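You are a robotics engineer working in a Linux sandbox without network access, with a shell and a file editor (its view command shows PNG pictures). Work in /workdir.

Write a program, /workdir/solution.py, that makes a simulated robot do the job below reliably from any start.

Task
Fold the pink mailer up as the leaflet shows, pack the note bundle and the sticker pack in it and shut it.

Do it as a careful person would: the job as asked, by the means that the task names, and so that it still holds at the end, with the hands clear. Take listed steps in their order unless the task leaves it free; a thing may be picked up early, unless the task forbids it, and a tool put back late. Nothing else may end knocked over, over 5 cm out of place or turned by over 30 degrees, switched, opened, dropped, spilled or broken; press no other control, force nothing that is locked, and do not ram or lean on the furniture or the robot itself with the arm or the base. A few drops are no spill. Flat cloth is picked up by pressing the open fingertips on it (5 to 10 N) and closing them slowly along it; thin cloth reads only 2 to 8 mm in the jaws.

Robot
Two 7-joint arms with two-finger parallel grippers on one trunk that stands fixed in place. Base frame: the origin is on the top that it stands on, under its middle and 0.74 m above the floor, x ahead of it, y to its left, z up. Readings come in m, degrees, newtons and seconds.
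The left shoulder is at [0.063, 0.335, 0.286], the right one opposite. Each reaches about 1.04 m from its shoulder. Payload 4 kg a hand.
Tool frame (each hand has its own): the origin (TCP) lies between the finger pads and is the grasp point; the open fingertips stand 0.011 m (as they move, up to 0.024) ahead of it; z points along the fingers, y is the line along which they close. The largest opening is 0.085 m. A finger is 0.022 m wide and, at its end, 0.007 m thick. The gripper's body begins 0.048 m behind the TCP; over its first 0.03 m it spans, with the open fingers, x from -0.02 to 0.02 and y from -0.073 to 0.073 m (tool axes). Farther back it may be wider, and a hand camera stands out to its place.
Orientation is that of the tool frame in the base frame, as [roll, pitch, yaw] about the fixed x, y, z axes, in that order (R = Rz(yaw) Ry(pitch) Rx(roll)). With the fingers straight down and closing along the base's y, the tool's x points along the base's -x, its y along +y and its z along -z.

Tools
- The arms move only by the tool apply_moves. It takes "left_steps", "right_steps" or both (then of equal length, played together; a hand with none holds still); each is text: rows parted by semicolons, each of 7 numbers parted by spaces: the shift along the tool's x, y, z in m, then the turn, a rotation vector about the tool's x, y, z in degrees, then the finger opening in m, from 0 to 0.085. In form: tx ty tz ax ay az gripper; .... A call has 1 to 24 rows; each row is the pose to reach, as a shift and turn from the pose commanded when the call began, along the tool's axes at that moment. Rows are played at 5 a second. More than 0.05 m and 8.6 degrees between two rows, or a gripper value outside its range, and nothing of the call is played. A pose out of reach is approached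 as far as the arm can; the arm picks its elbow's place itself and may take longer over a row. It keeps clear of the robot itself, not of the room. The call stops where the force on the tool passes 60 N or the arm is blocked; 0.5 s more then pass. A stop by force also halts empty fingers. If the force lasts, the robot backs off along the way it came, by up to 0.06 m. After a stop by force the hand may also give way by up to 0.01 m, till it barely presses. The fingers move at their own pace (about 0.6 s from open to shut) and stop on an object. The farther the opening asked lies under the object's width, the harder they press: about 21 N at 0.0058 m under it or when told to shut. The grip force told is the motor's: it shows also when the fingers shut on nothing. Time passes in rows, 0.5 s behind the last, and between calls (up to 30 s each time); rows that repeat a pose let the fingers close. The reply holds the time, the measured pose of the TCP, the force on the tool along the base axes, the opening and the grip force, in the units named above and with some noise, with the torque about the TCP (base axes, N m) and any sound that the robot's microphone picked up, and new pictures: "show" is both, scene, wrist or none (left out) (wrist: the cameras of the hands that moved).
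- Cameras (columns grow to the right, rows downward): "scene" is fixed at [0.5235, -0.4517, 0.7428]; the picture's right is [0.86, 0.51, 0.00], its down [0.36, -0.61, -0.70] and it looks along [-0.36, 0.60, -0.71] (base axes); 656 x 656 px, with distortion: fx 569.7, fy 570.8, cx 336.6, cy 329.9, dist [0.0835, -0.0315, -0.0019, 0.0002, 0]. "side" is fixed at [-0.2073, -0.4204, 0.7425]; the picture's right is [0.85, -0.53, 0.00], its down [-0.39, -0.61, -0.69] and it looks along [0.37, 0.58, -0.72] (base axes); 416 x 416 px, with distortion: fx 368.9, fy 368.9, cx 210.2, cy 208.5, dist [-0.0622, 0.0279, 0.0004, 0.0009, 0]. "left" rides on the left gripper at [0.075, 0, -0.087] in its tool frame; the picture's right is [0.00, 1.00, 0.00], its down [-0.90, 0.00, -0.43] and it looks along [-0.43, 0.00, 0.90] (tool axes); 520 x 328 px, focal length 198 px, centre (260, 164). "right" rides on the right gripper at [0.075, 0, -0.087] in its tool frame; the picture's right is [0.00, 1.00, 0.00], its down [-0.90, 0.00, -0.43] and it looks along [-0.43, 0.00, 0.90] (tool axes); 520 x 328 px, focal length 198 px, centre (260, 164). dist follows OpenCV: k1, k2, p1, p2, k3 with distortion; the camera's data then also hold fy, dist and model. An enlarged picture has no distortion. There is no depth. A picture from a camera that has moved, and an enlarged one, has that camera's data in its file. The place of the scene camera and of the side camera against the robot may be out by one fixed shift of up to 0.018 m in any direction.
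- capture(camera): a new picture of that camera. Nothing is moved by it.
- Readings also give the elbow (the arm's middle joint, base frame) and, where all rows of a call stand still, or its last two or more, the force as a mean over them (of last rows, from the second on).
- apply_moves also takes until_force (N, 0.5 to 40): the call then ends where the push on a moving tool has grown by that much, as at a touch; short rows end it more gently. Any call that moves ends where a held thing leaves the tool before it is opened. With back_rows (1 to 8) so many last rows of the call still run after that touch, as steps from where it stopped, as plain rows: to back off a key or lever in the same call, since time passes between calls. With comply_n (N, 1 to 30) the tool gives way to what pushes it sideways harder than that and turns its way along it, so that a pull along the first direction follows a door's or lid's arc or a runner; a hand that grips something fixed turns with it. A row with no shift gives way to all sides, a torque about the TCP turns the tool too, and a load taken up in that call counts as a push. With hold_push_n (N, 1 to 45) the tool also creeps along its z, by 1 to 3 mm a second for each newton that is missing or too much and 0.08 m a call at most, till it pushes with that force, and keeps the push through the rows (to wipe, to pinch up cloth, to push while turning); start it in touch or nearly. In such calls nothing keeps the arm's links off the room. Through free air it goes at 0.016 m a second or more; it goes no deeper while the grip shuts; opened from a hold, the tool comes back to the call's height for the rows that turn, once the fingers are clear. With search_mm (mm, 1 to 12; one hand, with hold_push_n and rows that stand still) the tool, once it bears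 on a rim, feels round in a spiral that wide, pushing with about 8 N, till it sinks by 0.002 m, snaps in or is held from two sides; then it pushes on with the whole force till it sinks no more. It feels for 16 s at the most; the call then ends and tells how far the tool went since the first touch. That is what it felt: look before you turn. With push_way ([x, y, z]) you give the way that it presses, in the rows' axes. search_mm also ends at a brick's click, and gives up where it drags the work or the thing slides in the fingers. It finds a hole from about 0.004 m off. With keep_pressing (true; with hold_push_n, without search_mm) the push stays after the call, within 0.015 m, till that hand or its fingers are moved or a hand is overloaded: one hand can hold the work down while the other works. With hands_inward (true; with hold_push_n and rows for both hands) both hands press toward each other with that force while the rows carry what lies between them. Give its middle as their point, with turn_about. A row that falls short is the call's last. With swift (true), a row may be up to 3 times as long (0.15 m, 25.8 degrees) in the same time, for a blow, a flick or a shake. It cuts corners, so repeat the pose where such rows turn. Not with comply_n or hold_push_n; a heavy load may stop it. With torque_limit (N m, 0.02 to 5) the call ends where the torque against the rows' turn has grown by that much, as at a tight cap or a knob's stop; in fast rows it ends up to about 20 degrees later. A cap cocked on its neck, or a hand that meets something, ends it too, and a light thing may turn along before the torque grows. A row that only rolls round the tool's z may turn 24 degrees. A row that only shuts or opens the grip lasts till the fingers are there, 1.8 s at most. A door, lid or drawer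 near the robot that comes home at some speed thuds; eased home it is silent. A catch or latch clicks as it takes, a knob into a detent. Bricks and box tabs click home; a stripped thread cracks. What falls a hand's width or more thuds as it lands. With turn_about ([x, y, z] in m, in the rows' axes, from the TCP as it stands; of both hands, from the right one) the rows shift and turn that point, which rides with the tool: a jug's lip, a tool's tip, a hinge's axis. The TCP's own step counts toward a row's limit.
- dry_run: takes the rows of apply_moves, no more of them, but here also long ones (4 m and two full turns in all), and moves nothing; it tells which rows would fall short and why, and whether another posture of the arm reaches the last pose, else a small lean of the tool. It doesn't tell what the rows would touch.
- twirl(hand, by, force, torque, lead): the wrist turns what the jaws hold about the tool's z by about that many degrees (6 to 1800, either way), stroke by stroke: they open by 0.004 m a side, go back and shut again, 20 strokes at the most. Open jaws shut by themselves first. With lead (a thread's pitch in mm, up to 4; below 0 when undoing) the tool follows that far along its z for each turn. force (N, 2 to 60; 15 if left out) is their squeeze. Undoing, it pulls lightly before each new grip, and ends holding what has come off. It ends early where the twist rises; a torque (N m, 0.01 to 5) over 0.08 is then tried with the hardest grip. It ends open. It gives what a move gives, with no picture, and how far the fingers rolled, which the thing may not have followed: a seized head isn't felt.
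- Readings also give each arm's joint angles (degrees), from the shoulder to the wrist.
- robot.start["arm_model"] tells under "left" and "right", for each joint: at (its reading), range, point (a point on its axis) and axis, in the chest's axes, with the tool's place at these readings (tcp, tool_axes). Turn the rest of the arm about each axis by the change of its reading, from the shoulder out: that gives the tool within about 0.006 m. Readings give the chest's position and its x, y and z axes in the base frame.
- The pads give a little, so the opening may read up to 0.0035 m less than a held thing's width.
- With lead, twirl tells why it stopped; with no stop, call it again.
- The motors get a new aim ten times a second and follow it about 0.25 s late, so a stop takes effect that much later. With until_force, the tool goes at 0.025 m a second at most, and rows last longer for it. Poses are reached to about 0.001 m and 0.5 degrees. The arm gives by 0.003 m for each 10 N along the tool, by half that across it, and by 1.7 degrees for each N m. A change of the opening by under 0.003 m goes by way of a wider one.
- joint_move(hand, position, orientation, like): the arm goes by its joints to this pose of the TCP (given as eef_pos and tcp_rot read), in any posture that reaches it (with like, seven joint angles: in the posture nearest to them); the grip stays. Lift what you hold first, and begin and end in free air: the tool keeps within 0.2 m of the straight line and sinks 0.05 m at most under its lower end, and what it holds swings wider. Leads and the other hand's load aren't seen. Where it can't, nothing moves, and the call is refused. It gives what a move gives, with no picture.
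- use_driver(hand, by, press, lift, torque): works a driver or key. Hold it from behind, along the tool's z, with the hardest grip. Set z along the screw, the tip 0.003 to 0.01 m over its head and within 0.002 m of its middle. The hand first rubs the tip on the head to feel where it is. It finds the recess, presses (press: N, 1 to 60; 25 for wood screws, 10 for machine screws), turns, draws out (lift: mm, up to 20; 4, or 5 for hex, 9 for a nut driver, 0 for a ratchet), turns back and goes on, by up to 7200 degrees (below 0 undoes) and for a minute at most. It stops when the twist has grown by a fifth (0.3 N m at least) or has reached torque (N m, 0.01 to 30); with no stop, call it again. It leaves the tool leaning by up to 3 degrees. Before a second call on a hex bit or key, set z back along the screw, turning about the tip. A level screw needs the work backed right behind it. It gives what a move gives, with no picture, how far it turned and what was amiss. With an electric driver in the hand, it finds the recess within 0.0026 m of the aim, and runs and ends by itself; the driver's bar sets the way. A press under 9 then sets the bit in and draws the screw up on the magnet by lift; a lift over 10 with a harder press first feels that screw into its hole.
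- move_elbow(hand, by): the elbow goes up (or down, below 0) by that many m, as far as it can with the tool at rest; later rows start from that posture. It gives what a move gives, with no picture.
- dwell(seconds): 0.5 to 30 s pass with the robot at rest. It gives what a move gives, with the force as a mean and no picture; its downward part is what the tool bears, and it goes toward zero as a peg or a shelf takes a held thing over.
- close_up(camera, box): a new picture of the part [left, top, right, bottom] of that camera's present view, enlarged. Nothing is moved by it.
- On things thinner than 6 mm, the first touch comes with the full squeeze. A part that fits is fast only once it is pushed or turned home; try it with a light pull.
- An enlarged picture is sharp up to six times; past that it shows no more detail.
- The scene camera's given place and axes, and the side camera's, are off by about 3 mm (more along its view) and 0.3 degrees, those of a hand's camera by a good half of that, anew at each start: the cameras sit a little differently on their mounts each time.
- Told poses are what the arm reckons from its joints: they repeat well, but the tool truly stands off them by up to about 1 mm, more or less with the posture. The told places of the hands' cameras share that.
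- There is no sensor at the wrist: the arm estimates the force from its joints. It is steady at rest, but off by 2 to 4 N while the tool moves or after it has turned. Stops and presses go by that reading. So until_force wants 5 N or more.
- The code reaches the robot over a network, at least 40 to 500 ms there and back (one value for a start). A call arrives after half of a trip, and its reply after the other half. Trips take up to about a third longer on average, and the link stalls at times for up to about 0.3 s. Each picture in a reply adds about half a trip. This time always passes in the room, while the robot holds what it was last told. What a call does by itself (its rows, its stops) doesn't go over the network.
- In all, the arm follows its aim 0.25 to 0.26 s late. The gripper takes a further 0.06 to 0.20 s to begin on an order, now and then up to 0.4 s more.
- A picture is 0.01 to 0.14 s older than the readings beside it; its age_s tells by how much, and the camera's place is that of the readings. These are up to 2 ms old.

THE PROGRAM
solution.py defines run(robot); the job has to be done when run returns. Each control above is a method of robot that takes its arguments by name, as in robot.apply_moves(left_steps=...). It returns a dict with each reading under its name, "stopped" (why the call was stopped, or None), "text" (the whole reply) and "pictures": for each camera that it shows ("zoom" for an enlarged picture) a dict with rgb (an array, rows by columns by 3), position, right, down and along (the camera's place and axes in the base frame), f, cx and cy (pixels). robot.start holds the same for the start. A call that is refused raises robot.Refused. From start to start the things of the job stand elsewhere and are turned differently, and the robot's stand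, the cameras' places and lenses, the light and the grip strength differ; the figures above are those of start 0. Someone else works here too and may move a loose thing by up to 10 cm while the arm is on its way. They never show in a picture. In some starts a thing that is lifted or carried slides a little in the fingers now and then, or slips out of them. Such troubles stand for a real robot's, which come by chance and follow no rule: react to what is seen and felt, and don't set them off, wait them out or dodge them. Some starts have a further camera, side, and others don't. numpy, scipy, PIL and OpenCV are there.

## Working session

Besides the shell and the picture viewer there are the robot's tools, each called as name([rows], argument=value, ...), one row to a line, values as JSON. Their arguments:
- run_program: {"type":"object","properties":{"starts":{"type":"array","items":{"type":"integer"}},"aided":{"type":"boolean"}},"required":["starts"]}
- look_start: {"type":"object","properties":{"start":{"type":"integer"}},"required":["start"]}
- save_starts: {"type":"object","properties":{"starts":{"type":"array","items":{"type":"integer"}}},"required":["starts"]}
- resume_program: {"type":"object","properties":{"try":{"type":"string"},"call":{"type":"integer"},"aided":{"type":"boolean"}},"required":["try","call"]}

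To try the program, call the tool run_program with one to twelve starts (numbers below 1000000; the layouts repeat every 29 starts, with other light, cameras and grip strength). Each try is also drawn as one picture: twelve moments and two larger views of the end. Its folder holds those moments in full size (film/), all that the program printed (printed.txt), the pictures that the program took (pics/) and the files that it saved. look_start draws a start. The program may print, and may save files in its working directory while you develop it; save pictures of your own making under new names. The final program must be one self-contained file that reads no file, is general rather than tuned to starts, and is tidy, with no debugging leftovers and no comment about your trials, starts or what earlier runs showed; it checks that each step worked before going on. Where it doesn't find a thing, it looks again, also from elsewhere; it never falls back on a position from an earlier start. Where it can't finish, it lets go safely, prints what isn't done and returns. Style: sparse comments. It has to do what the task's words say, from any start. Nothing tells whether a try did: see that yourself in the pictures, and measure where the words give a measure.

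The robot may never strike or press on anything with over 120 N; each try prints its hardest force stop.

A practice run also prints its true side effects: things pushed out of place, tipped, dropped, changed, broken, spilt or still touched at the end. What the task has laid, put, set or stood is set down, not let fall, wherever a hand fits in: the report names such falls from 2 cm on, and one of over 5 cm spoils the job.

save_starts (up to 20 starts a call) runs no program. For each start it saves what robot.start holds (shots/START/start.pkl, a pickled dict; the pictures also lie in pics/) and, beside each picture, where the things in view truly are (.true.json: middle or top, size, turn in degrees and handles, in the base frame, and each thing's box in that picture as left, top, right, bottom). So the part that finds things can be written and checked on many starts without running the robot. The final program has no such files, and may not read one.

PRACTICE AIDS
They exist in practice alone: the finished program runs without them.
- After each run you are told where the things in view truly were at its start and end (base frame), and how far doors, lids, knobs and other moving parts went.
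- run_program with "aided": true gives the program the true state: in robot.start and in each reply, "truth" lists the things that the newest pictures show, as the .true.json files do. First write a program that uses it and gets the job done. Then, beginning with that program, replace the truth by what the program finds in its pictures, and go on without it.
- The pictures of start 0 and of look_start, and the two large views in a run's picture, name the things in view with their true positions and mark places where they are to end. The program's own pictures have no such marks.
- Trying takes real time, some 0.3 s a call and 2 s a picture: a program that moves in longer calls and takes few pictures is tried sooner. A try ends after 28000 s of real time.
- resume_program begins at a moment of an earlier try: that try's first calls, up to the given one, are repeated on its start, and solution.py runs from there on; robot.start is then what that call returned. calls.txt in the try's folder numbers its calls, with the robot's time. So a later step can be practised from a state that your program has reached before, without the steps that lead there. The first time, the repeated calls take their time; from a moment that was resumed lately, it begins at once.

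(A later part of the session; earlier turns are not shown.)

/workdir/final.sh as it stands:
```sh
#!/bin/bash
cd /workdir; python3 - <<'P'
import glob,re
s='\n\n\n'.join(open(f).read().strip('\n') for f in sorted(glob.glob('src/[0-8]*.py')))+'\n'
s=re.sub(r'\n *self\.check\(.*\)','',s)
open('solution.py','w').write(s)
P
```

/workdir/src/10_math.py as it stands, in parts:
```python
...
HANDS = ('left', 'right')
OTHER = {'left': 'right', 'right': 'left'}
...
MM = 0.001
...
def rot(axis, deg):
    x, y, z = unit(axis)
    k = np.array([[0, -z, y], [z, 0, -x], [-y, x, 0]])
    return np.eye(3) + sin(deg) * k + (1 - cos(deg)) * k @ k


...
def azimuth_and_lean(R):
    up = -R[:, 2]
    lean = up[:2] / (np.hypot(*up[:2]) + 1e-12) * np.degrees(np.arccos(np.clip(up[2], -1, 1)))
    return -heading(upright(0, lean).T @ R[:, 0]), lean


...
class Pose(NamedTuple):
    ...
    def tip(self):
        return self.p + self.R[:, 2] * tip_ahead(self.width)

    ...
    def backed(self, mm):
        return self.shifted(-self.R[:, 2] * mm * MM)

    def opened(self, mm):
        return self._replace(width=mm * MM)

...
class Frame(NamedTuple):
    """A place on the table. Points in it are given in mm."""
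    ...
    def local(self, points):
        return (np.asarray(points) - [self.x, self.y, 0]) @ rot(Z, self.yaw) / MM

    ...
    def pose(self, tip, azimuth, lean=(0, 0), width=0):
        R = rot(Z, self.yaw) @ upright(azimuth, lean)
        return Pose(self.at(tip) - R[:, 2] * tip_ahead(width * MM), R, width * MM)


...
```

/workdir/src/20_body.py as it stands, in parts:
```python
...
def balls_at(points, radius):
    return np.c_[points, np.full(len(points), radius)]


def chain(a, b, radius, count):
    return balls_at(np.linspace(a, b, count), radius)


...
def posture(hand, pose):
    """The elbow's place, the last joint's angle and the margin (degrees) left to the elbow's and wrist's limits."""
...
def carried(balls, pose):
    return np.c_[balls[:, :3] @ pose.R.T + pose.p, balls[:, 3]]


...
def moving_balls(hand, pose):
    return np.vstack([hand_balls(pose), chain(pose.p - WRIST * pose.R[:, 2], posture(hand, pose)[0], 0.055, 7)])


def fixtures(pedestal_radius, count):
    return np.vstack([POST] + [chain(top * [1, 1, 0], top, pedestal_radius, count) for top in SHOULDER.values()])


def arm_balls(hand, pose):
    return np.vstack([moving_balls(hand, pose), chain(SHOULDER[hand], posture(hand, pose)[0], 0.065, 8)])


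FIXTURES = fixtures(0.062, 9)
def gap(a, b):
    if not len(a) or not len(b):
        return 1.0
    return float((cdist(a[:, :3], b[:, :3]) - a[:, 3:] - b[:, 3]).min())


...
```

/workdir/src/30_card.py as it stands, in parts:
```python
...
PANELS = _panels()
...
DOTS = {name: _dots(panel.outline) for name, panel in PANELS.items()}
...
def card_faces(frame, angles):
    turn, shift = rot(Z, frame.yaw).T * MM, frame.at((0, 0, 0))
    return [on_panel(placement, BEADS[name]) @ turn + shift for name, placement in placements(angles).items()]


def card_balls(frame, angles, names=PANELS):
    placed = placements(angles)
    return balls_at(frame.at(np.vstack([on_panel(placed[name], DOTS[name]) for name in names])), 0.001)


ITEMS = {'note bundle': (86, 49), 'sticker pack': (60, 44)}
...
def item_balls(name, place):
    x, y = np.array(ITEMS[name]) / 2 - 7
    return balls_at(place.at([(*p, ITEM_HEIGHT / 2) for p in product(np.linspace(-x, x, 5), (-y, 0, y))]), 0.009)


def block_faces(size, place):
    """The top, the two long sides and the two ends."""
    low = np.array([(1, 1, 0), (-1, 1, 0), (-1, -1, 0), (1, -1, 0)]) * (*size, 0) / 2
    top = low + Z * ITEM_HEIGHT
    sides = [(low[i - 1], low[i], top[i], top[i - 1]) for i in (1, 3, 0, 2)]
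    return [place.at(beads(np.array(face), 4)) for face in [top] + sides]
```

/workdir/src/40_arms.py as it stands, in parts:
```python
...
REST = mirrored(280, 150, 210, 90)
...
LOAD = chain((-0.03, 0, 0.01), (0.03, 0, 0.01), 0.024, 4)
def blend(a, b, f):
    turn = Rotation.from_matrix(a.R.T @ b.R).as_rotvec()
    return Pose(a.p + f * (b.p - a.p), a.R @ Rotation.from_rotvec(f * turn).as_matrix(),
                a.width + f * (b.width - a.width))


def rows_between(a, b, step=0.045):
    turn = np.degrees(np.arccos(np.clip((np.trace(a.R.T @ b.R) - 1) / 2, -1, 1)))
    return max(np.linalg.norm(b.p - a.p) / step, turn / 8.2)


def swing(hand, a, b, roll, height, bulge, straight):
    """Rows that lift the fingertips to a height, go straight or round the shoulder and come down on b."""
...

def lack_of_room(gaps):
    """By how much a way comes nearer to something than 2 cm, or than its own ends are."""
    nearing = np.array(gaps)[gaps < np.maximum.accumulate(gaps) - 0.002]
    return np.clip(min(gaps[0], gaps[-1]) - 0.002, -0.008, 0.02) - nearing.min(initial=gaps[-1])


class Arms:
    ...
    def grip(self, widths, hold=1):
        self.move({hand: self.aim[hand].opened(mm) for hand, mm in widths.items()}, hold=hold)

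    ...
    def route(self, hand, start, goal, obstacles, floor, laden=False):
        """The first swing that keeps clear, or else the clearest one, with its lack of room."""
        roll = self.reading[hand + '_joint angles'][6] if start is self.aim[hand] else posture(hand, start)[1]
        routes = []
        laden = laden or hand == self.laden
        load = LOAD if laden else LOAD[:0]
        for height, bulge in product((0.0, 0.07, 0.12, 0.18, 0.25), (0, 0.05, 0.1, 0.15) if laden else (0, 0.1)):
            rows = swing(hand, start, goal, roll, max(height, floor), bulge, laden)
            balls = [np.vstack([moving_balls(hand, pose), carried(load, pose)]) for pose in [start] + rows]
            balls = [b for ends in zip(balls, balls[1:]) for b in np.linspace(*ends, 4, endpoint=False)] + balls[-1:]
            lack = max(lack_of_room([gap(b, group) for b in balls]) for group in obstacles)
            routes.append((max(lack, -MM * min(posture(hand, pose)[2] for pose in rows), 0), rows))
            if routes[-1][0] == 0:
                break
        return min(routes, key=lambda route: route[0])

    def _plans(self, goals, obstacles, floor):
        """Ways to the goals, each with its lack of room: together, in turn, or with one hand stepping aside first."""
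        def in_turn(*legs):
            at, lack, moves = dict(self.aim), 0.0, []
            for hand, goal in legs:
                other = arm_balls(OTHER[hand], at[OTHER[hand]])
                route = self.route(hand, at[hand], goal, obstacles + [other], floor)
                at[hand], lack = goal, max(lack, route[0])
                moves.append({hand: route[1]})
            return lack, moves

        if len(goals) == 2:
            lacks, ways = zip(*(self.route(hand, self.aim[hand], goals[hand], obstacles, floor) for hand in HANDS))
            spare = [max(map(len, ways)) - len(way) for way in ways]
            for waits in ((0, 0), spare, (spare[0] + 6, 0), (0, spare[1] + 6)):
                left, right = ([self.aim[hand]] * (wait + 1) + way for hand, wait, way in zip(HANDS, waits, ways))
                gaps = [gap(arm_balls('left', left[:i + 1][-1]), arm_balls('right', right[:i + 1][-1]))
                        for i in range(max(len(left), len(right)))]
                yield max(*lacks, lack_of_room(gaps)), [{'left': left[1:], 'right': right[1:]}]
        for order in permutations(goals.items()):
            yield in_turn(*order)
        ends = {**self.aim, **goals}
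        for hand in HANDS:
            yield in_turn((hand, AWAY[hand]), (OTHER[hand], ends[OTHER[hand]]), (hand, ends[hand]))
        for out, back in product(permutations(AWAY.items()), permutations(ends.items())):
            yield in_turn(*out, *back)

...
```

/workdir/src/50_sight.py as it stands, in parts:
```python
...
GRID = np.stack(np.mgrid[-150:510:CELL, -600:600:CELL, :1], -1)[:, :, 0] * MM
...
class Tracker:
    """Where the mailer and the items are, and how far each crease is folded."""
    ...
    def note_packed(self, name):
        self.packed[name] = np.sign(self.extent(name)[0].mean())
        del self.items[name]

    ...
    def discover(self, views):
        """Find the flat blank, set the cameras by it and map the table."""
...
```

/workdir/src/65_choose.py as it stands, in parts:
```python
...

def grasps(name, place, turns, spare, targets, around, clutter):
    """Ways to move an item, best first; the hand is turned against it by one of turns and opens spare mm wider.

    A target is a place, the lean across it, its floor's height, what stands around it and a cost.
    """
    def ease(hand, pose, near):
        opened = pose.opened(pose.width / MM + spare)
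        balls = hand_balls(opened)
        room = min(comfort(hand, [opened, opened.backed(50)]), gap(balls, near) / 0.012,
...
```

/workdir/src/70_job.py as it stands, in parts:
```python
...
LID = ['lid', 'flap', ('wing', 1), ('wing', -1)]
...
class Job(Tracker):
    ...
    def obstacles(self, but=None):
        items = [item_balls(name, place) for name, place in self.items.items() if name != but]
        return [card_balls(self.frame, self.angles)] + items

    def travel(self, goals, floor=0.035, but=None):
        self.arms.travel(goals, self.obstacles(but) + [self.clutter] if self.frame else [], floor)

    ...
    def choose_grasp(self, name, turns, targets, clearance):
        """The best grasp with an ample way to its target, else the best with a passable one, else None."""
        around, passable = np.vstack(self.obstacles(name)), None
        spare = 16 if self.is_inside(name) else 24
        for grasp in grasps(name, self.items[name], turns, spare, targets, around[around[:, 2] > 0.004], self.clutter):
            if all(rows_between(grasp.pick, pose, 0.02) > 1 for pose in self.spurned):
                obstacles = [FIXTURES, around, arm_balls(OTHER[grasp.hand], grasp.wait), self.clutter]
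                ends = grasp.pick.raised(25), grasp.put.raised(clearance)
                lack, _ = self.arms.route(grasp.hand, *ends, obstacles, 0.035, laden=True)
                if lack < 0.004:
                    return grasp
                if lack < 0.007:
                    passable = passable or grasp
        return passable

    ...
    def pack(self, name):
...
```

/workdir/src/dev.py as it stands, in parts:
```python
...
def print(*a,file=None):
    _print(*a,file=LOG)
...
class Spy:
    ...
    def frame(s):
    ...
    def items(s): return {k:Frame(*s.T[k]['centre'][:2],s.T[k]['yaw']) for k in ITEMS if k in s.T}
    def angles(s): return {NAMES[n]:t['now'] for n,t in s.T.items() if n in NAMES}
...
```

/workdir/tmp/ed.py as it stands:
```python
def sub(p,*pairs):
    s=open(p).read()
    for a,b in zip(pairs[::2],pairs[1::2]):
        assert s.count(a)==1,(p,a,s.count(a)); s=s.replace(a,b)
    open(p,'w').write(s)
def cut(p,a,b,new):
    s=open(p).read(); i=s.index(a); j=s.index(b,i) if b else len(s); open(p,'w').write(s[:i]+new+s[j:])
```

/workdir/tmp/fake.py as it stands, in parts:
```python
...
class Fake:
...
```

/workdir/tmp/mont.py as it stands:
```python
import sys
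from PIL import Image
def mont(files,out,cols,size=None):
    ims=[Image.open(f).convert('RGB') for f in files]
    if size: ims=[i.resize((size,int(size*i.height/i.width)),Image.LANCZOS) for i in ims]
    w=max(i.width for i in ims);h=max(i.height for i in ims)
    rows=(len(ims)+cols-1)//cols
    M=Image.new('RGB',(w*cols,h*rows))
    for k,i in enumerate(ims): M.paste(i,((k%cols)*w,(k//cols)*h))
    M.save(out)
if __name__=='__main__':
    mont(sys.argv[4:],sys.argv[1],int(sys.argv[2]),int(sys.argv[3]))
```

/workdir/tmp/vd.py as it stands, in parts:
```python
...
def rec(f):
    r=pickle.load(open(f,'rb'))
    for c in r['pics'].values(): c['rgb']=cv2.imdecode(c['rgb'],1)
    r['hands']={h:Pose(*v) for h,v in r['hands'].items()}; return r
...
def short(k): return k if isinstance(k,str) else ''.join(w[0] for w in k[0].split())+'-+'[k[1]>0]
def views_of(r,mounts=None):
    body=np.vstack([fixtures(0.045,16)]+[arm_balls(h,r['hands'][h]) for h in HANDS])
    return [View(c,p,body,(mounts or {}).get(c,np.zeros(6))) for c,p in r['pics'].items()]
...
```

```bash
cd /workdir/tmp && cat > t22.py <<'E'
exec(open('/workdir/tmp/vd.py').read())
R=[rec(f) for f in sorted(glob.glob(f'/workdir/runs/085_start208/look*.pkl'))[:2]]
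K=Tracker(); K.discover(views_of(R[0])+views_of(R[1]))
r=rec('/workdir/runs/086_start208/look224.pkl')
j=Job(Fake(5)); j.check=lambda *a:0; j.arms._right_elbow=lambda h:0; j.travel(REST,0.2); j.bare=K.bare; j.clutter=K.clutter
j.frame=Frame(*r['frame']); j.angles=r['angles']; j.locked=r['locked']; j.items={k:Frame(*v) for k,v in r['items'].items()}
print({short(k):(round(v),round(r['tangles'][k])) for k,v in j.angles.items()},{short(k):v for k,v in r['tangles'].items() if 'wing' in k})
T=Frame(*r['tframe']); n=Frame(*r['titems']['note bundle']); print(T.local((*n[:2],0)),n.yaw-T.yaw)
j.confirm=lambda:0
C=card_balls(T,r['tangles']); names=sum([[k]*len(DOTS[k]) for k in PANELS],[])
p0=j.arms._play
def play(rows,**o):
    if j.arms.laden:
        h=j.arms.laden
        if not hasattr(j,'rel'): p=j.arms.aim[h]; j.rel=balls_at((np.vstack(block_faces(ITEMS['note bundle'],n))-p.p)@p.R,0)
        for p in rows[h]:
            o2=[]
            for B in (moving_balls(h,p),carried(j.rel,p)):
                D=cdist(B[:,:3],C[:,:3])-B[:,3:]; a,b=np.unravel_index(D.argmin(),D.shape); o2+=['%.0f'%(1e3*D.min()),a,short(names[b])]
            az,l=azimuth_and_lean(rot(Z,-T.yaw)@p.R); print(T.local(p.tip).round(),round(az),l.round(),*o2)
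        print('--')
    return p0(rows,**o)
j.arms._play=play
j.pack('note bundle')
E
python3 t22.py | head -30; ls ../runs/086_start208/film
```

```text
{'front': (90, 88), 'fe+': (90, 90), 'fe-': (90, 90), 'back': (90, 91), 'lid': (-30, -32), 'flap': (21, 20), 'be+': (90, 90), 'be-': (90, 90), 'i+': (90, 85), 'o+': (90, 90), 'r+': (90, 94), 'i-': (90, 90), 'o-': (90, 90), 'r-': (90, 89)} {'w+': 0.3, 'w-': 0.2}
[-164.86   52.22    0.  ] -249.97685637107355
00_0s.png
01_52s.png
02_99s.png
03_168s.png
04_242s.png
05_336s.png
06_468s.png
07_552s.png
08_629s.png
09_663s.png
10_710s.png
11_744s.pngTraceback (most recent call last):
  File "/workdir/tmp/t22.py", line 24, in <module>
    j.pack('note bundle')
    ~~~~~~^^^^^^^^^^^^^^^
  File "/workdir/src/70_job.py", line 392, in pack
    self.move_item(name, grasp, 78)
    ~~~~~~~~~~~~~~^^^^^^^^^^^^^^^^^
  File "/workdir/src/70_job.py", line 335, in move_item
    check_hold()
    ~~~~~~~~~~^^
  File "/workdir/src/70_job.py", line 314, in check_hold
    raise Trouble('it is not in the fingers')
Trouble: it is not in the fingers
```

```bash
cd /workdir/tmp && python3 - <<'E'
from ed import *
sub('t22.py',"    return p0(rows,**o)\n","    out=p0(rows,**o)\n    for h in HANDS:\n        if abs(j.arms.reading[h+'_width']-0.035)<1e-4: j.arms.reading[h+'_width']=0.049\n    return out\n")
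E
python3 t22.py | sed -n 3,32p; python3 mont.py m.png 3 520 ../runs/086_start208/pics/$(ls ../runs/086_start208/pics | grep png | sed -n 11p) ../runs/086_start208/pics/$(ls ../runs/086_start208/pics | grep png | sed -n 12p) ../runs/086_start208/pics/$(ls ../runs/086_start208/pics | grep png | sed -n 13p)
```

```text
[-162.   55.   17.] -70 [  2. -31.] 18 7 w- 41 35 o-
[-162.   55.   23.] -70 [  2. -31.] 17 7 w- 41 175 o-
[-162.   55.   29.] -70 [  2. -31.] 17 7 w- 41 174 o-
[-162.   55.   36.] -70 [  2. -31.] 19 7 w- 41 175 o-
--
[-162.   55.   78.] -70 [  2. -31.] 20 5 w- 26 47 w-
[-162.   55.  120.] -70 [  2. -31.] 31 5 w- 23 139 w-
[-132.   25.  120.] -73 [ -0. -31.] 53 5 w- 13 146 w-
[-99.  -2. 120.] -76 [ -2. -31.] 63 5 i- 37 146 w-
[-60. -20. 120.] -80 [ -5. -31.] 57 0 i- 51 188 i-
[-17. -19. 120.] -84 [ -8. -30.] 66 0 front 52 90 front
[ 23.  -1. 120.] -88 [-11. -30.] 75 0 front 39 70 lid
[35.  5. 91.] -90 [-12. -30.] 45 5 r+ 18 70 lid
--
[35.  5. 87.] -90 [-12. -30.] 41 5 r+ 15 70 lid
[35.  5. 82.] -90 [-12. -30.] 37 5 r+ 14 70 lid
[35.  5. 77.] -90 [-12. -30.] 33 5 r+ 11 190 back
[35.  5. 72.] -90 [-12. -30.] 30 5 r+ 8 190 back
[35.  5. 67.] -90 [-12. -30.] 27 5 r+ 8 123 lid
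[35.  5. 62.] -90 [-12. -30.] 24 5 r+ 8 122 lid
[35.  5. 57.] -90 [-12. -30.] 22 5 r+ 8 120 lid
[35.  5. 52.] -90 [-12. -30.] 20 5 r+ 8 69 back
[35.  5. 47.] -90 [-12. -30.] 20 5 r+ 8 190 back
[35.  5. 42.] -90 [-12. -30.] 20 5 r+ 8 69 back
[35.  5. 37.] -90 [-12. -30.] 20 5 i+ 9 190 back
[35.  5. 32.] -90 [-12. -30.] 19 7 r+ 8 69 back
[35.  5. 27.] -90 [-12. -30.] 16 7 r+ 9 59 back
[35.  5. 22.] -90 [-12. -30.] 13 7 r+ 9 190 back
[35.  5. 17.] -90 [-12. -30.] 10 7 r+ 5 72 base
[35.  5. 12.] -90 [-12. -30.] 7 0 base 2 72 base
```

```bash
cd /workdir/tmp && python3 - <<'E'
from ed import *
sub('t22.py',"j.confirm=lambda:0\n","j.mounts=r['mounts']; j.views=lambda: views_of(r,j.mounts)\n",
"        for p in rows[h]:\n","        W=[j.arms.aim[h]]+rows[h]\n        for p in [blend(a,b,f) for a,b in zip(W,W[1:]) for f in ((.33,.66,1) if rows_between(a,b)>0.3 else (1,))]:\n")
E
python3 t22.py | sed -n 3,26p; sed -n 26,31p ../runs/086_start208/calls.txt;  sed -n 228,233p ../runs/086_start208/calls.txt
```

```text
[-163.   55.   17.] -70 [  2. -31.] 19 7 w- 41 35 o-
[-163.   55.   23.] -70 [  2. -31.] 18 7 w- 41 175 o-
[-163.   55.   29.] -70 [  2. -31.] 18 7 w- 41 174 o-
[-163.   55.   36.] -70 [  2. -31.] 19 7 w- 41 175 o-
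--
[-163.   55.   48.] -70 [  2. -31.] 23 7 w- 38 44 w-
[-163.   55.   61.] -70 [  2. -31.] 24 5 w- 32 46 w-
[-163.   55.   75.] -70 [  2. -31.] 21 5 w- 27 47 w-
[-163.   55.   87.] -70 [  2. -31.] 20 5 w- 22 49 w-
[-163.   55.  100.] -70 [  2. -31.] 23 5 w- 22 49 w-
[-163.   55.  113.] -70 [  2. -31.] 28 5 w- 22 138 w-
[-152.   52.  116.] -71 [  1. -31.] 28 5 w- 13 140 w-
[-141.   49.  118.] -72 [  0. -31.] 31 5 w- 4 143 w-
[-130.   47.  120.] -73 [ -0. -31.] 35 5 w- 3 58 w-
[-118.   43.  120.] -74 [ -1. -31.] 38 5 w- 2 183 w-
[-105.   40.  120.] -75 [ -2. -31.] 41 5 w- 2 180 w-
[-92.  37. 120.] -77 [ -3. -31.] 44 5 lid 3 146 w-
[-79.  34. 120.] -78 [ -4. -31.] 48 5 lid 7 146 lid
[-66.  31. 120.] -79 [ -5. -31.] 51 5 lid 10 146 lid
[-53.  27. 120.] -81 [ -6. -31.] 54 5 lid 13 179 lid
[-40.  24. 120.] -82 [ -7. -31.] 57 0 lid 16 179 lid
[-27.  21. 120.] -83 [ -7. -30.] 59 0 lid 19 146 lid
[-14.  18. 120.] -85 [ -8. -30.] 61 0 lid 21 146 lid
[ -1.  14. 120.] -86 [ -9. -30.] 64 0 lid 25 146 lid
26 71.2 s joint_move
27 71.5 s capture
28 71.9 s capture
29 72.2 s capture
30 76.6 s apply_moves
31 78.3 s apply_moves
228 506.6 s apply_moves
229 508.1 s apply_moves
230 509.6 s apply_moves
231 512.0 s apply_moves
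232 515.9 s apply_moves
233 518.2 s apply_moves
```

View /workdir/tmp/m.png

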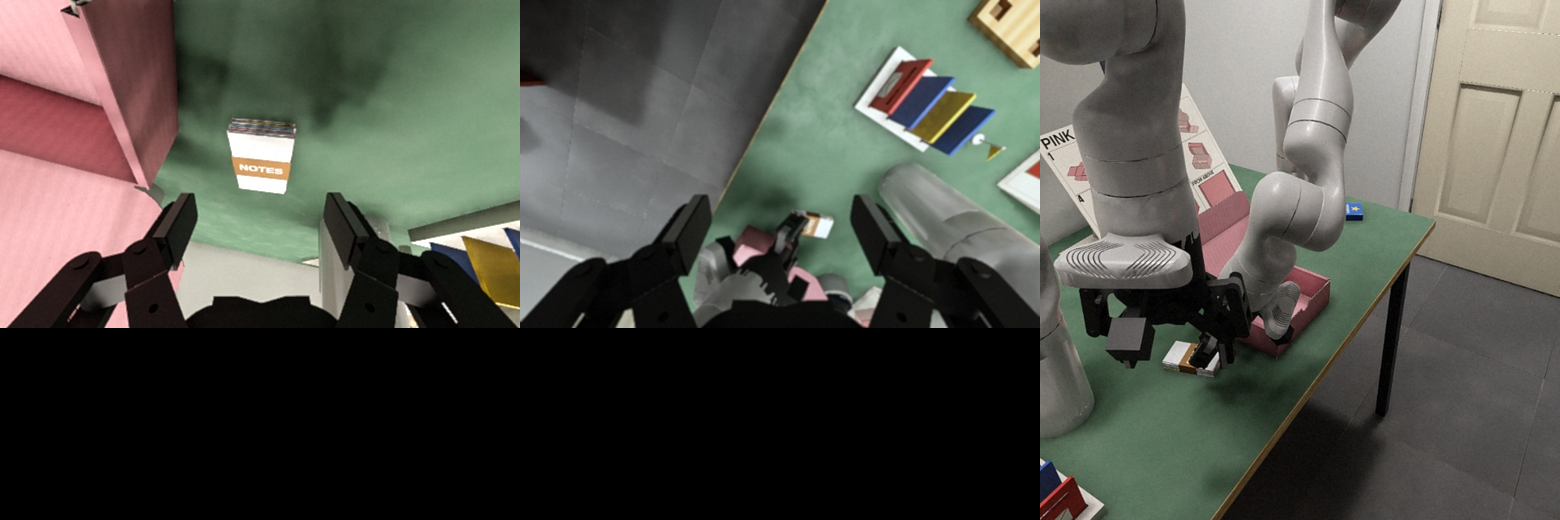

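```bash
cd /workdir && grep -l 'mailer has moved' runs/*/log.txt; grep -c 'it has moved' runs/*/log.txt | grep -v ':0' | tr '\n' ' '; cat tmp/t16.py; grep -n "laden\|LOAD" src/*.py
```

```text
runs/038_start57/log.txt
runs/058_start66/log.txt
runs/058_start67/log.txt
runs/058_start68/log.txt
runs/043_start42/log.txt:1 runs/047_start42/log.txt:1 runs/061_start69/log.txt:5 runs/061_start73/log.txt:5 runs/066_start81/log.txt:1 runs/067_start85/log.txt:1 runs/069_start93/log.txt:5 runs/077_start100/log.txt:1 runs/082_start107/log.txt:1 runs/086_start208/log.txt:1 # Monte Carlo of parking + packing plans
exec(open('/workdir/tmp/vd.py').read())
ERECT={'front':90,'back':90,'lid':-31,'flap':20,**side_wall(1),**side_wall(-1)}
part=int(sys.argv[1]); rng=np.random.default_rng(part)
for n in map(int,sys.argv[2:]):
    frame,items,bare,clutter=pickle.load(open(f'disc{n}.pkl','rb')); print(n,end=' ')
    for trial,sd in enumerate((4,4,4,40,40)):
        j=Job(Fake(n)); j.check=lambda *a:0; j.arms._right_elbow=lambda h:0; j.travel(REST,0.2); j.bare=bare; j.frame=frame; j.clutter=clutter; j.items=dict(items)
        for k in items:
            for _ in range(200):
                q=items[k].within(*rng.normal(0,(sd,sd,sd/2)))
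                if sd<10 or j.bareness(k,q)>0.8 and gap(item_balls(k,q),np.vstack(j.obstacles(k)+[FIXTURES]))>0: j.items[k]=q; break
        def mv(name,g,c):
            j.travel({g.hand:g.pick.opened(80).backed(50),OTHER[g.hand]:g.wait}); j.arms.move({g.hand:g.pick.opened(g.width-14).raised(25)}); j.arms.laden=g.hand
            j.travel({g.hand:g.put.opened(g.width-14).raised(c)},but=name); j.arms.laden=None
            p=Frame(*g.put.tip[:2],heading(g.put.R[:,0])+90*(g.width!=ITEMS[name][1])); print(name[0].upper() if c>50 else name[0],end='')
            j.items[name]=p; j.arms.move({g.hand:g.put.opened(g.width+7).backed(c+10)}); j.travel(REST,0.08)
            if c>50: j.packed[name]=Frame(*j.frame.local((*p[:2],0))[:2],0); del j.items[name]
        j.move_item=mv
        try:
            for k in items:
                if not j.is_clear(k): j.clear_away(k)
            j.frame=WORK_SPOT; j.angles=dict(ERECT); j.locked=set(ERECT)
            for k in items:
                for _ in range(4):
                    if k in j.items: j.pack(k)
                if k in j.items: print(' NEVER',np.round(j.items[k],3),end='')
        except (Stuck,Trouble) as e: print(' !!',k[0],e,np.round(j.items[k],3),end='')
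        print('?'*len(j.left_lying),end=' ')
    print(flush=True)
src/40_arms.py:11:LOAD = chain((-0.03, 0, 0.01), (0.03, 0, 0.01), 0.024, 4)
src/40_arms.py:58:        self.laden = None
src/40_arms.py:110:            if stop and 'left the tool' in str(stop) and stops < 8 and not self.laden:
src/40_arms.py:142:    def route(self, hand, start, goal, obstacles, floor, laden=False):
src/40_arms.py:146:        laden = laden or hand == self.laden
src/40_arms.py:147:        load = LOAD if laden else LOAD[:0]
src/40_arms.py:148:        for height, bulge in product((0.0, 0.07, 0.12, 0.18, 0.25), (0, 0.05, 0.1, 0.15) if laden else (0, 0.1)):
src/40_arms.py:149:            rows = swing(hand, start, goal, roll, max(height, floor), bulge, laden)
src/70_job.py:155:        if arms.laden and arms.measured(arms.laden).width > 0.038:
src/70_job.py:156:            pose = arms.aim[arms.laden]
src/70_job.py:158:                arms.move({arms.laden: pose.raised(8 - pose.tip[2] / MM)}, step=8, until_force=10)
src/70_job.py:159:        arms.laden = None
src/70_job.py:304:                lack, _ = self.arms.route(grasp.hand, *ends, obstacles, 0.035, laden=True)
src/70_job.py:336:        arms.laden = hand
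src/70_job.py:348:        arms.laden = None
```

```bash
cd /workdir && python3 - <<'E'
import sys; sys.path.insert(0,'/workdir/tmp')
from ed import *
sub('/workdir/src/40_arms.py',
'LOAD = chain((-0.03, 0, 0.01), (0.03, 0, 0.01), 0.024, 4)','NO_LOAD = np.zeros((0, 4))',
'''        self.laden = None
''','''        self.laden = None
        self.load = NO_LOAD
''',
'floor, laden=False):','floor, load=NO_LOAD):',
'''        laden = laden or hand == self.laden
        load = LOAD if laden else LOAD[:0]
''','''        load = self.load if hand == self.laden else load
        laden = len(load) > 0
''')
sub('/workdir/src/30_card.py','''def block_faces(''','''def held_balls(name, place, grip):
    """Balls that enclose an item, in the frame of the tool that grips it."""
    return balls_at((item_balls(name, place)[:, :3] - grip.p) @ grip.R, 0.013)


def block_faces(''')
sub('/workdir/src/70_job.py',
'''                lack, _ = self.arms.route(grasp.hand, *ends, obstacles, 0.035, laden=True)
''','''                lack, _ = self.arms.route(grasp.hand, *ends, obstacles, 0.035, held_balls(name, place, grasp.pick))
''',
'''        around, passable = np.vstack(self.obstacles(name)), None
''','''        place, around, passable = self.items[name], np.vstack(self.obstacles(name)), None
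''',
'grasps(name, self.items[name], turns','grasps(name, place, turns',
'''        arms.laden = hand
''','''        arms.laden, arms.load = hand, held_balls(name, place, pick)
''')
sub('/workdir/tmp/t16.py',
"j.arms.laden=g.hand\n","j.arms.laden=g.hand; j.arms.load=held_balls(name,j.items[name],g.pick); rel=balls_at((np.vstack(block_faces(ITEMS[name],j.items[name]))-g.pick.p)@g.pick.R,0)\n            C=np.vstack([balls_at(np.vstack(card_faces(j.frame,j.angles)),0.001),fixtures(0.047,16)]+j.obstacles(name)); p0=j.arms._play; m=[1]\n            def play(rows,**o):\n                if j.arms.laden in rows: W=[j.arms.aim[g.hand]]+rows[g.hand]; m.extend(gap(carried(rel,blend(a,b,f)),C) for a,b in zip(W,W[1:]) for f in (.25,.5,.75,1) if blend(a,b,f).tip[2]>0.04)\n                return p0(rows,**o)\n            j.arms._play=play\n",
"j.arms.laden=None\n","j.arms.laden=None; j.arms._play=p0; print('(%.0f)'%(min(m)*1e3) if min(m)<0.009 else '',end='')\n",
"if c>50: j.packed[name]=Frame(*j.frame.local((*p[:2],0))[:2],0); del j.items[name]","if c>50: j.note_packed(name)",
"(4,4,4,40,40)","(4,4,40,1,1)",
"""            for k in items:
                for _ in range(4):""","""            for k in items:
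                for _ in range(200*(sd==1)):
                    f=rng.uniform(0.2,1); q=Frame(*(np.array(j.items[k][:2])*f+(1-f)*np.array((0.24,0))+rng.normal(0,0.015,2)),rng.uniform(0,180))
                    if gap(item_balls(k,q),np.vstack(j.obstacles(k)+[FIXTURES]))>0.003 and abs(q.y)>0.1: j.items[k]=q; break
                for _ in range(4):""")
E
cd tmp; (time python3 t16.py 1 $(seq 0 14) > o1.txt 2>&1) 2>&1 | grep real & python3 t16.py 2 $(seq 15 28) > o2.txt 2>&1; wait; cat o1.txt o2.txt | cut -c1-200
```

```text
Still running in the background as job /tmp/bash_jobs.1000/58259e544512 (pid 16824).
```

```bash
cd /workdir/tmp; cat o1.txt o2.txt | cut -c1-200
```

```text
0 sSN sSN sS !! n there is no clear way for the hands [ 0.02 -0.17 55.11] sS(1)N sSN 
1 sNS sNS sNS sNS sNS 
2 nsNS nsNS nsNS nsNS nsNS 
3 snSN snSN snSN snSN snSN 
4 sNS sNS sNS s(5)NS sNS 
5 nsNS sNS nsNS s(-0)NS s(-0)NS 
6 nsNS nsNS sNS nsNS ns !! n there is no clear way for the hands [ 0.2  -0.13  6.65] 
7 nNS nNS nsNS nNS nN(6)S 
8 nsNS nsNS nsNS nsNS nsNS 
9 sNS sNS sNS s(-0)NS s !! n there is no clear way for the hands [  0.1   -0.1  132.01] 
10 sNS sNS sNS sNS sN(1)S 
11 nNS nNS nNS nNS nNS 
12 sNS sNS sNS sNS sNS 
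13 nNS nNS nNS nNS nNS 
14 nsNS nsNS nsNS nsNS nsNS 
15 sNS sNS sNS sNS sNS 
16 nNS nNS nNS nNS nNS 
17 sNS sNS sNS sNS sNS 
18 nsNS nsNS nsNS nsNS nsNS 
19 sNS NS nNS NS (-0)NS 
20 sSN sSN sSN sS(0)N sS(-0)N 
21 sSN sSN SN sSN sSN 
22 sSN sSN sSN sSN sSN 
23 snSN snSN snSN snSN snSN 
24 sSN sSN sSN sSN sSN 
25 snSN snSN sSN snSN snSN 
26 nSN nSN nsSN nSN nSN 
27 sSN sSN sSN sSN sSN 
28 sSN sSN sSN sSN sSN 
```

```bash
cd /workdir && python3 - <<'E'
import sys; sys.path.insert(0,'/workdir/tmp')
from ed import *
sub('/workdir/src/40_arms.py',
'''            balls = [np.vstack([moving_balls(hand, pose), carried(load, pose)]) for pose in [start] + rows]
            balls = [b for ends in zip(balls, balls[1:]) for b in np.linspace(*ends, 4, endpoint=False)] + balls[-1:]
            lack = max(lack_of_room([gap(b, group) for b in balls]) for group in obstacles)
''','''            bodies = zip(*((moving_balls(hand, pose), carried(load, pose)) for pose in [start] + rows))
            lack = max(lack_of_room(gaps_along(body, group)) for body, group in product(bodies, obstacles))
''',
'''def lack_of_room(''','''def gaps_along(stations, obstacle):
    between = [balls for ends in zip(stations, stations[1:]) for balls in np.linspace(*ends, 4, endpoint=False)]
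    return [gap(balls, obstacle) for balls in (*between, stations[-1])]


def lack_of_room(''')
sub('/workdir/src/70_job.py',
'''        return [card_balls(self.frame, self.angles)] + items
''','''        overhang = [card_balls(self.frame, self.angles, LID)] if but else []
        return [card_balls(self.frame, self.angles)] + overhang + items
''',
'''                obstacles = [FIXTURES, around, arm_balls(OTHER[grasp.hand], grasp.wait), self.clutter]
''','''                obstacles = self.obstacles(name) + [FIXTURES, arm_balls(OTHER[grasp.hand], grasp.wait), self.clutter]
''')
sub('/workdir/tmp/t16.py',
"            j.travel({g.hand:g.pick.opened(80).backed(50),OTHER[g.hand]:g.wait}); ","            try: j.travel({g.hand:g.pick.opened(80).backed(50),OTHER[g.hand]:g.wait})\n            except OutOfReach: j.spurned.append(g.pick); print('x',end=''); return\n            ",
"        j.move_item=mv\n","        j.move_item=mv; so=j.slide_out\n        def sl(*a): print('~',end=''); so(*a); j.travel(REST,0.08)\n        j.slide_out=sl\n",
"for _ in range(4):","for _ in range(6):")
E
cd tmp; nohup python3 t16.py 1 $(seq 0 14) > o1.txt 2>&1 & cd /workdir/tmp; python3 t16.py 2 $(seq 15 28) > o2.txt 2>&1; wait; cat o1.txt o2.txt | cut -c1-200
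```

```text
Still running in the background as job /tmp/bash_jobs.1000/7a69cd095ef2 (pid 16893).
```

```bash
cd /workdir/tmp; cat o1.txt o2.txt | cut -c1-200 | grep -E '[(x~!?]|NEVER|N[ns]|S[ns]|nn|ss'; wc -l o1.txt o2.txt
```

```text
0 sSN sSN sSxN sSnN sSN 
4 sNS sNS sNS s(6)NS sNS 
9 sNS sNS sNS sNS s~ !! n there is no clear way for the hands [  0.04  -0.16 132.01] 
10 sNS sNS sNS sNS sN(1)S 
19 sNS NS nNS (8)NS (1)NS 
20 sSN sSN sSN sS(8)N sSnN 
 15 o1.txt
 14 o2.txt
 29 total
```

```bash
cd /workdir/tmp; cp t16.py t23.py; python3 - <<'E'
from ed import *
sub('t23.py',"(4,4,40,1,1)","(4,)",
"                return p0(rows,**o)\n","                if j.arms.laden in rows: P.extend(p.tip for p in rows[g.hand])\n                return p0(rows,**o)\n",
"m=[1]\n","m=[1]; P=[]\n",
"j.arms._play=p0; ","j.arms._play=p0; P=np.array(P); print('[x%.0f z%.0f n%d]'%(P[:,0].max()*100,P[:,2].max()*100,len(P)),end=''); ",
"print(n,end=' ')","print(n,'edge %.0f'%(100*GRID[np.flatnonzero(bare[:,150:250].mean(1)>0.5).max(),0,0]+1),end=' ')")
E
python3 t23.py 1 $(seq 0 14) > o1.txt 2>&1 & python3 t23.py 2 $(seq 15 28) > o2.txt 2>&1; wait; cat o1.txt o2.txt | cut -c1-200
```

```text
0 edge 36 [x30 z4 n4]s[x30 z12 n14]S[x22 z18 n14]N 
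1 edge 35 [x28 z7 n15]s[x36 z9 n12]N[x28 z12 n11]S 
2 edge 35 [x24 z4 n3]n[x22 z4 n2]s[x24 z12 n10]N[x22 z12 n13]S 
3 edge 42 [x28 z4 n2]s[x32 z3 n8]n[x28 z12 n10]S[x32 z12 n13]N 
4 edge 40 [x32 z4 n6]s[x38 z9 n10]N[x32 z12 n15]S 
5 edge 36 [x16 z3 n4]n[x26 z3 n8]s[x23 z12 n9]N[x22 z12 n12]S 
6 edge 40 [x22 z4 n2]n[x32 z4 n12]s[x37 z9 n12]N[x32 z12 n15]S 
7 edge 35 [x22 z4 n2]n[x37 z9 n12]N[x24 z12 n13]S 
8 edge 42 [x27 z3 n5]n[x24 z4 n2]s[x22 z12 n15]N[x24 z12 n10]S 
9 edge 35 [x22 z4 n5]s[x22 z25 n24]N[x22 z12 n13]S 
10 edge 40 [x32 z4 n6]s[x36 z9 n10]N[x32 z12 n15]S 
11 edge 48 [x32 z4 n7]n[x37 z9 n11]N[x21 z12 n11]S 
12 edge 35 [x30 z3 n13]s[x35 z9 n11]N[x30 z12 n10]S 
13 edge 42 [x32 z7 n17]n[x37 z9 n11]N[x21 z12 n12]S 
14 edge 35 [x19 z3 n4]n[x29 z3 n37]s[x22 z12 n11]N[x22 z12 n12]S 
15 edge 35 [x22 z3 n4]s[x34 z9 n14]N[x22 z12 n15]S 
16 edge 42 [x32 z3 n6]n[x37 z9 n11]N[x23 z12 n15]S 
17 edge 35 [x28 z3 n13]s[x25 z12 n10]N[x28 z12 n10]S 
18 edge 35 [x18 z3 n2]n[x24 z3 n5]s[x22 z12 n11]N[x24 z12 n12]S 
19 edge 36 [x24 z12 n16]N[x26 z12 n22]S 
20 edge 40 [x23 z3 n4]s[x22 z12 n12]S[x24 z12 n11]N 
21 edge 35 [x24 z3 n3]s[x24 z12 n13]S[x36 z9 n12]N 
22 edge 35 [x30 z7 n31]s[x30 z12 n13]S[x39 z9 n11]N 
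23 edge 40 [x32 z4 n1]s[x26 z3 n5]n[x32 z12 n12]S[x39 z9 n11]N 
24 edge 35 [x36 z4 n18]s[x30 z12 n13]S[x38 z9 n12]N 
25 edge 35 [x28 z3 n13]s[x20 z3 n2]n[x28 z12 n10]S[x22 z12 n11]N 
26 edge 35 [x22 z4 n3]n[x24 z12 n14]S[x37 z9 n12]N 
27 edge 30 [x16 z7 n14]s[x24 z12 n9]S[x22 z12 n14]N 
28 edge 36 [x28 z3 n14]s[x28 z12 n11]S[x27 z12 n32]N 
```

```bash
cd /workdir/tmp; python3 - <<'E'
from ed import *
cut('/workdir/src/40_arms.py','    def route(','    def _plans(','''    def route(self, hand, start, goal, obstacles, floor, load=NO_LOAD):
        """The first swing that keeps clear, or else the clearest one, with its lack of room."""
        roll = self.reading[hand + '_joint angles'][6] if start is self.aim[hand] else posture(hand, start)[1]
        load = self.load if hand == self.laden else load
        laden, routes = len(load) > 0, []
        shapes = product((0.0, 0.07, 0.12, 0.18, 0.25), (0, 0.05, 0.1, 0.15) if laden else (0, 0.1))
        swings = (swing(hand, start, goal, roll, max(height, floor), bulge, laden) for height, bulge in shapes)
        for rows in sorted(swings, key=exposure) if laden else swings:
            bodies = zip(*((moving_balls(hand, pose), carried(load, pose)) for pose in [start] + rows))
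            lack = max(lack_of_room(gaps_along(body, group)) for body, group in product(bodies, obstacles))
            routes.append((max(lack, -MM * min(posture(hand, pose)[2] for pose in rows), 0), rows))
            if routes[-1][0] == 0:
                break
        return min(routes, key=lambda route: route[0])

''')
sub('/workdir/src/40_arms.py','def gaps_along(','''def exposure(rows):
    """How high and how far toward the table's edge a load is taken."""
    return max(pose.tip[2] + 2 * max(0, pose.tip[0] - 0.28) for pose in rows)


def gaps_along(''')
E
python3 t23.py 1 $(seq 0 14) > o1.txt 2>&1 & python3 t23.py 2 $(seq 15 28) > o2.txt 2>&1; wait; cat o1.txt o2.txt | cut -c1-200
```

```text
0 edge 36 [x30 z4 n4]s[x30 z12 n14]S[x28 z18 n16]N 
1 edge 35 [x28 z7 n15]s[x22 z12 n11]N[x28 z12 n11]S 
2 edge 35 [x24 z4 n3]n[x22 z4 n2]s[x24 z12 n10]N[x27 z12 n13]S 
3 edge 42 [x28 z4 n2]s[x32 z3 n8]n[x28 z12 n10]S[x32 z12 n13]N 
4 edge 40 [x32 z4 n6]s[x33 z12 n11]N[x32 z12 n15]S 
5 edge 36 [x16 z3 n4]n[x26 z3 n8]s[x23 z12 n9]N[x27 z12 n12]S 
6 edge 40 [x22 z4 n2]n[x32 z4 n12]s[x27 z12 n11]N[x32 z12 n15]S 
7 edge 35 [x22 z4 n2]n[x27 z12 n11]N[x24 z12 n13]S 
8 edge 42 [x27 z3 n5]n[x24 z4 n2]s[x22 z12 n15]N[x28 z12 n11]S 
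9 edge 35 [x22 z4 n5]s[x22 z25 n24]N[x27 z12 n13]S 
10 edge 40 [x32 z4 n6]s[x29 z12 n10]N[x32 z12 n15]S 
11 edge 48 [x32 z4 n7]n[x32 z12 n12]N[x21 z12 n11]S 
12 edge 35 [x30 z3 n13]s[x22 z12 n11]N[x30 z12 n10]S 
13 edge 42 [x32 z7 n17]n[x32 z12 n11]N[x26 z12 n12]S 
14 edge 35 [x24 z3 n6]n[x29 z3 n37]s[x22 z12 n11]N[x27 z12 n12]S 
15 edge 35 [x27 z3 n4]s[x26 z12 n16]N[x22 z12 n15]S 
16 edge 42 [x32 z3 n6]n[x32 z12 n12]N[x23 z12 n15]S 
17 edge 35 [x28 z3 n13]s[x25 z12 n10]N[x28 z12 n10]S 
18 edge 35 [x18 z3 n2]n[x24 z3 n5]s[x22 z12 n11]N[x24 z12 n12]S 
19 edge 36 [x24 z12 n16]N[x26 z12 n22]S 
20 edge 40 [x23 z3 n4]s[x27 z12 n12]S[x24 z12 n11]N 
21 edge 35 [x24 z3 n3]s[x28 z12 n13]S[x22 z12 n11]N 
22 edge 35 [x30 z7 n31]s[x30 z12 n13]S[x27 z12 n10]N 
23 edge 40 [x32 z4 n1]s[x26 z3 n5]n[x32 z12 n12]S[x26 z12 n9]N 
24 edge 35 [x30 z7 n19]s[x30 z12 n13]S[x24 z12 n12]N 
25 edge 35 [x28 z3 n13]s[x20 z3 n2]n[x28 z12 n10]S[x26 z12 n11]N 
26 edge 35 [x22 z4 n3]n[x24 z12 n14]S[x27 z12 n11]N 
27 edge 30 [x20 z7 n14]s[x24 z12 n9]S[x22 z12 n14]N 
28 edge 36 [x28 z3 n14]s[x28 z12 n11]S[x27 z12 n32]N 
```

```bash
cd /workdir/tmp; python3 - <<'E'
from ed import *
sub('/workdir/src/40_arms.py','return max(pose.tip[2] + 2 * max(0, pose.tip[0] - 0.28) for pose in rows)','return round(max(pose.tip[2] + 2 * max(0, pose.tip[0] - 0.28) for pose in rows), 3)')
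E
cd ..; ./final.sh; python3 -m pyflakes solution.py 2>&1 | head; awk 'length>120' solution.py | wc -l; python3 -c "import solution"; md5sum solution.py; diff old/solution_084.py solution.py | grep '^[<>]' | wc -l; rm -rf __pycache__
```

```text
python3.13: No module named pyflakes
0
671df509a50eb820f9b4a4be652b1525  solution.py
93
```

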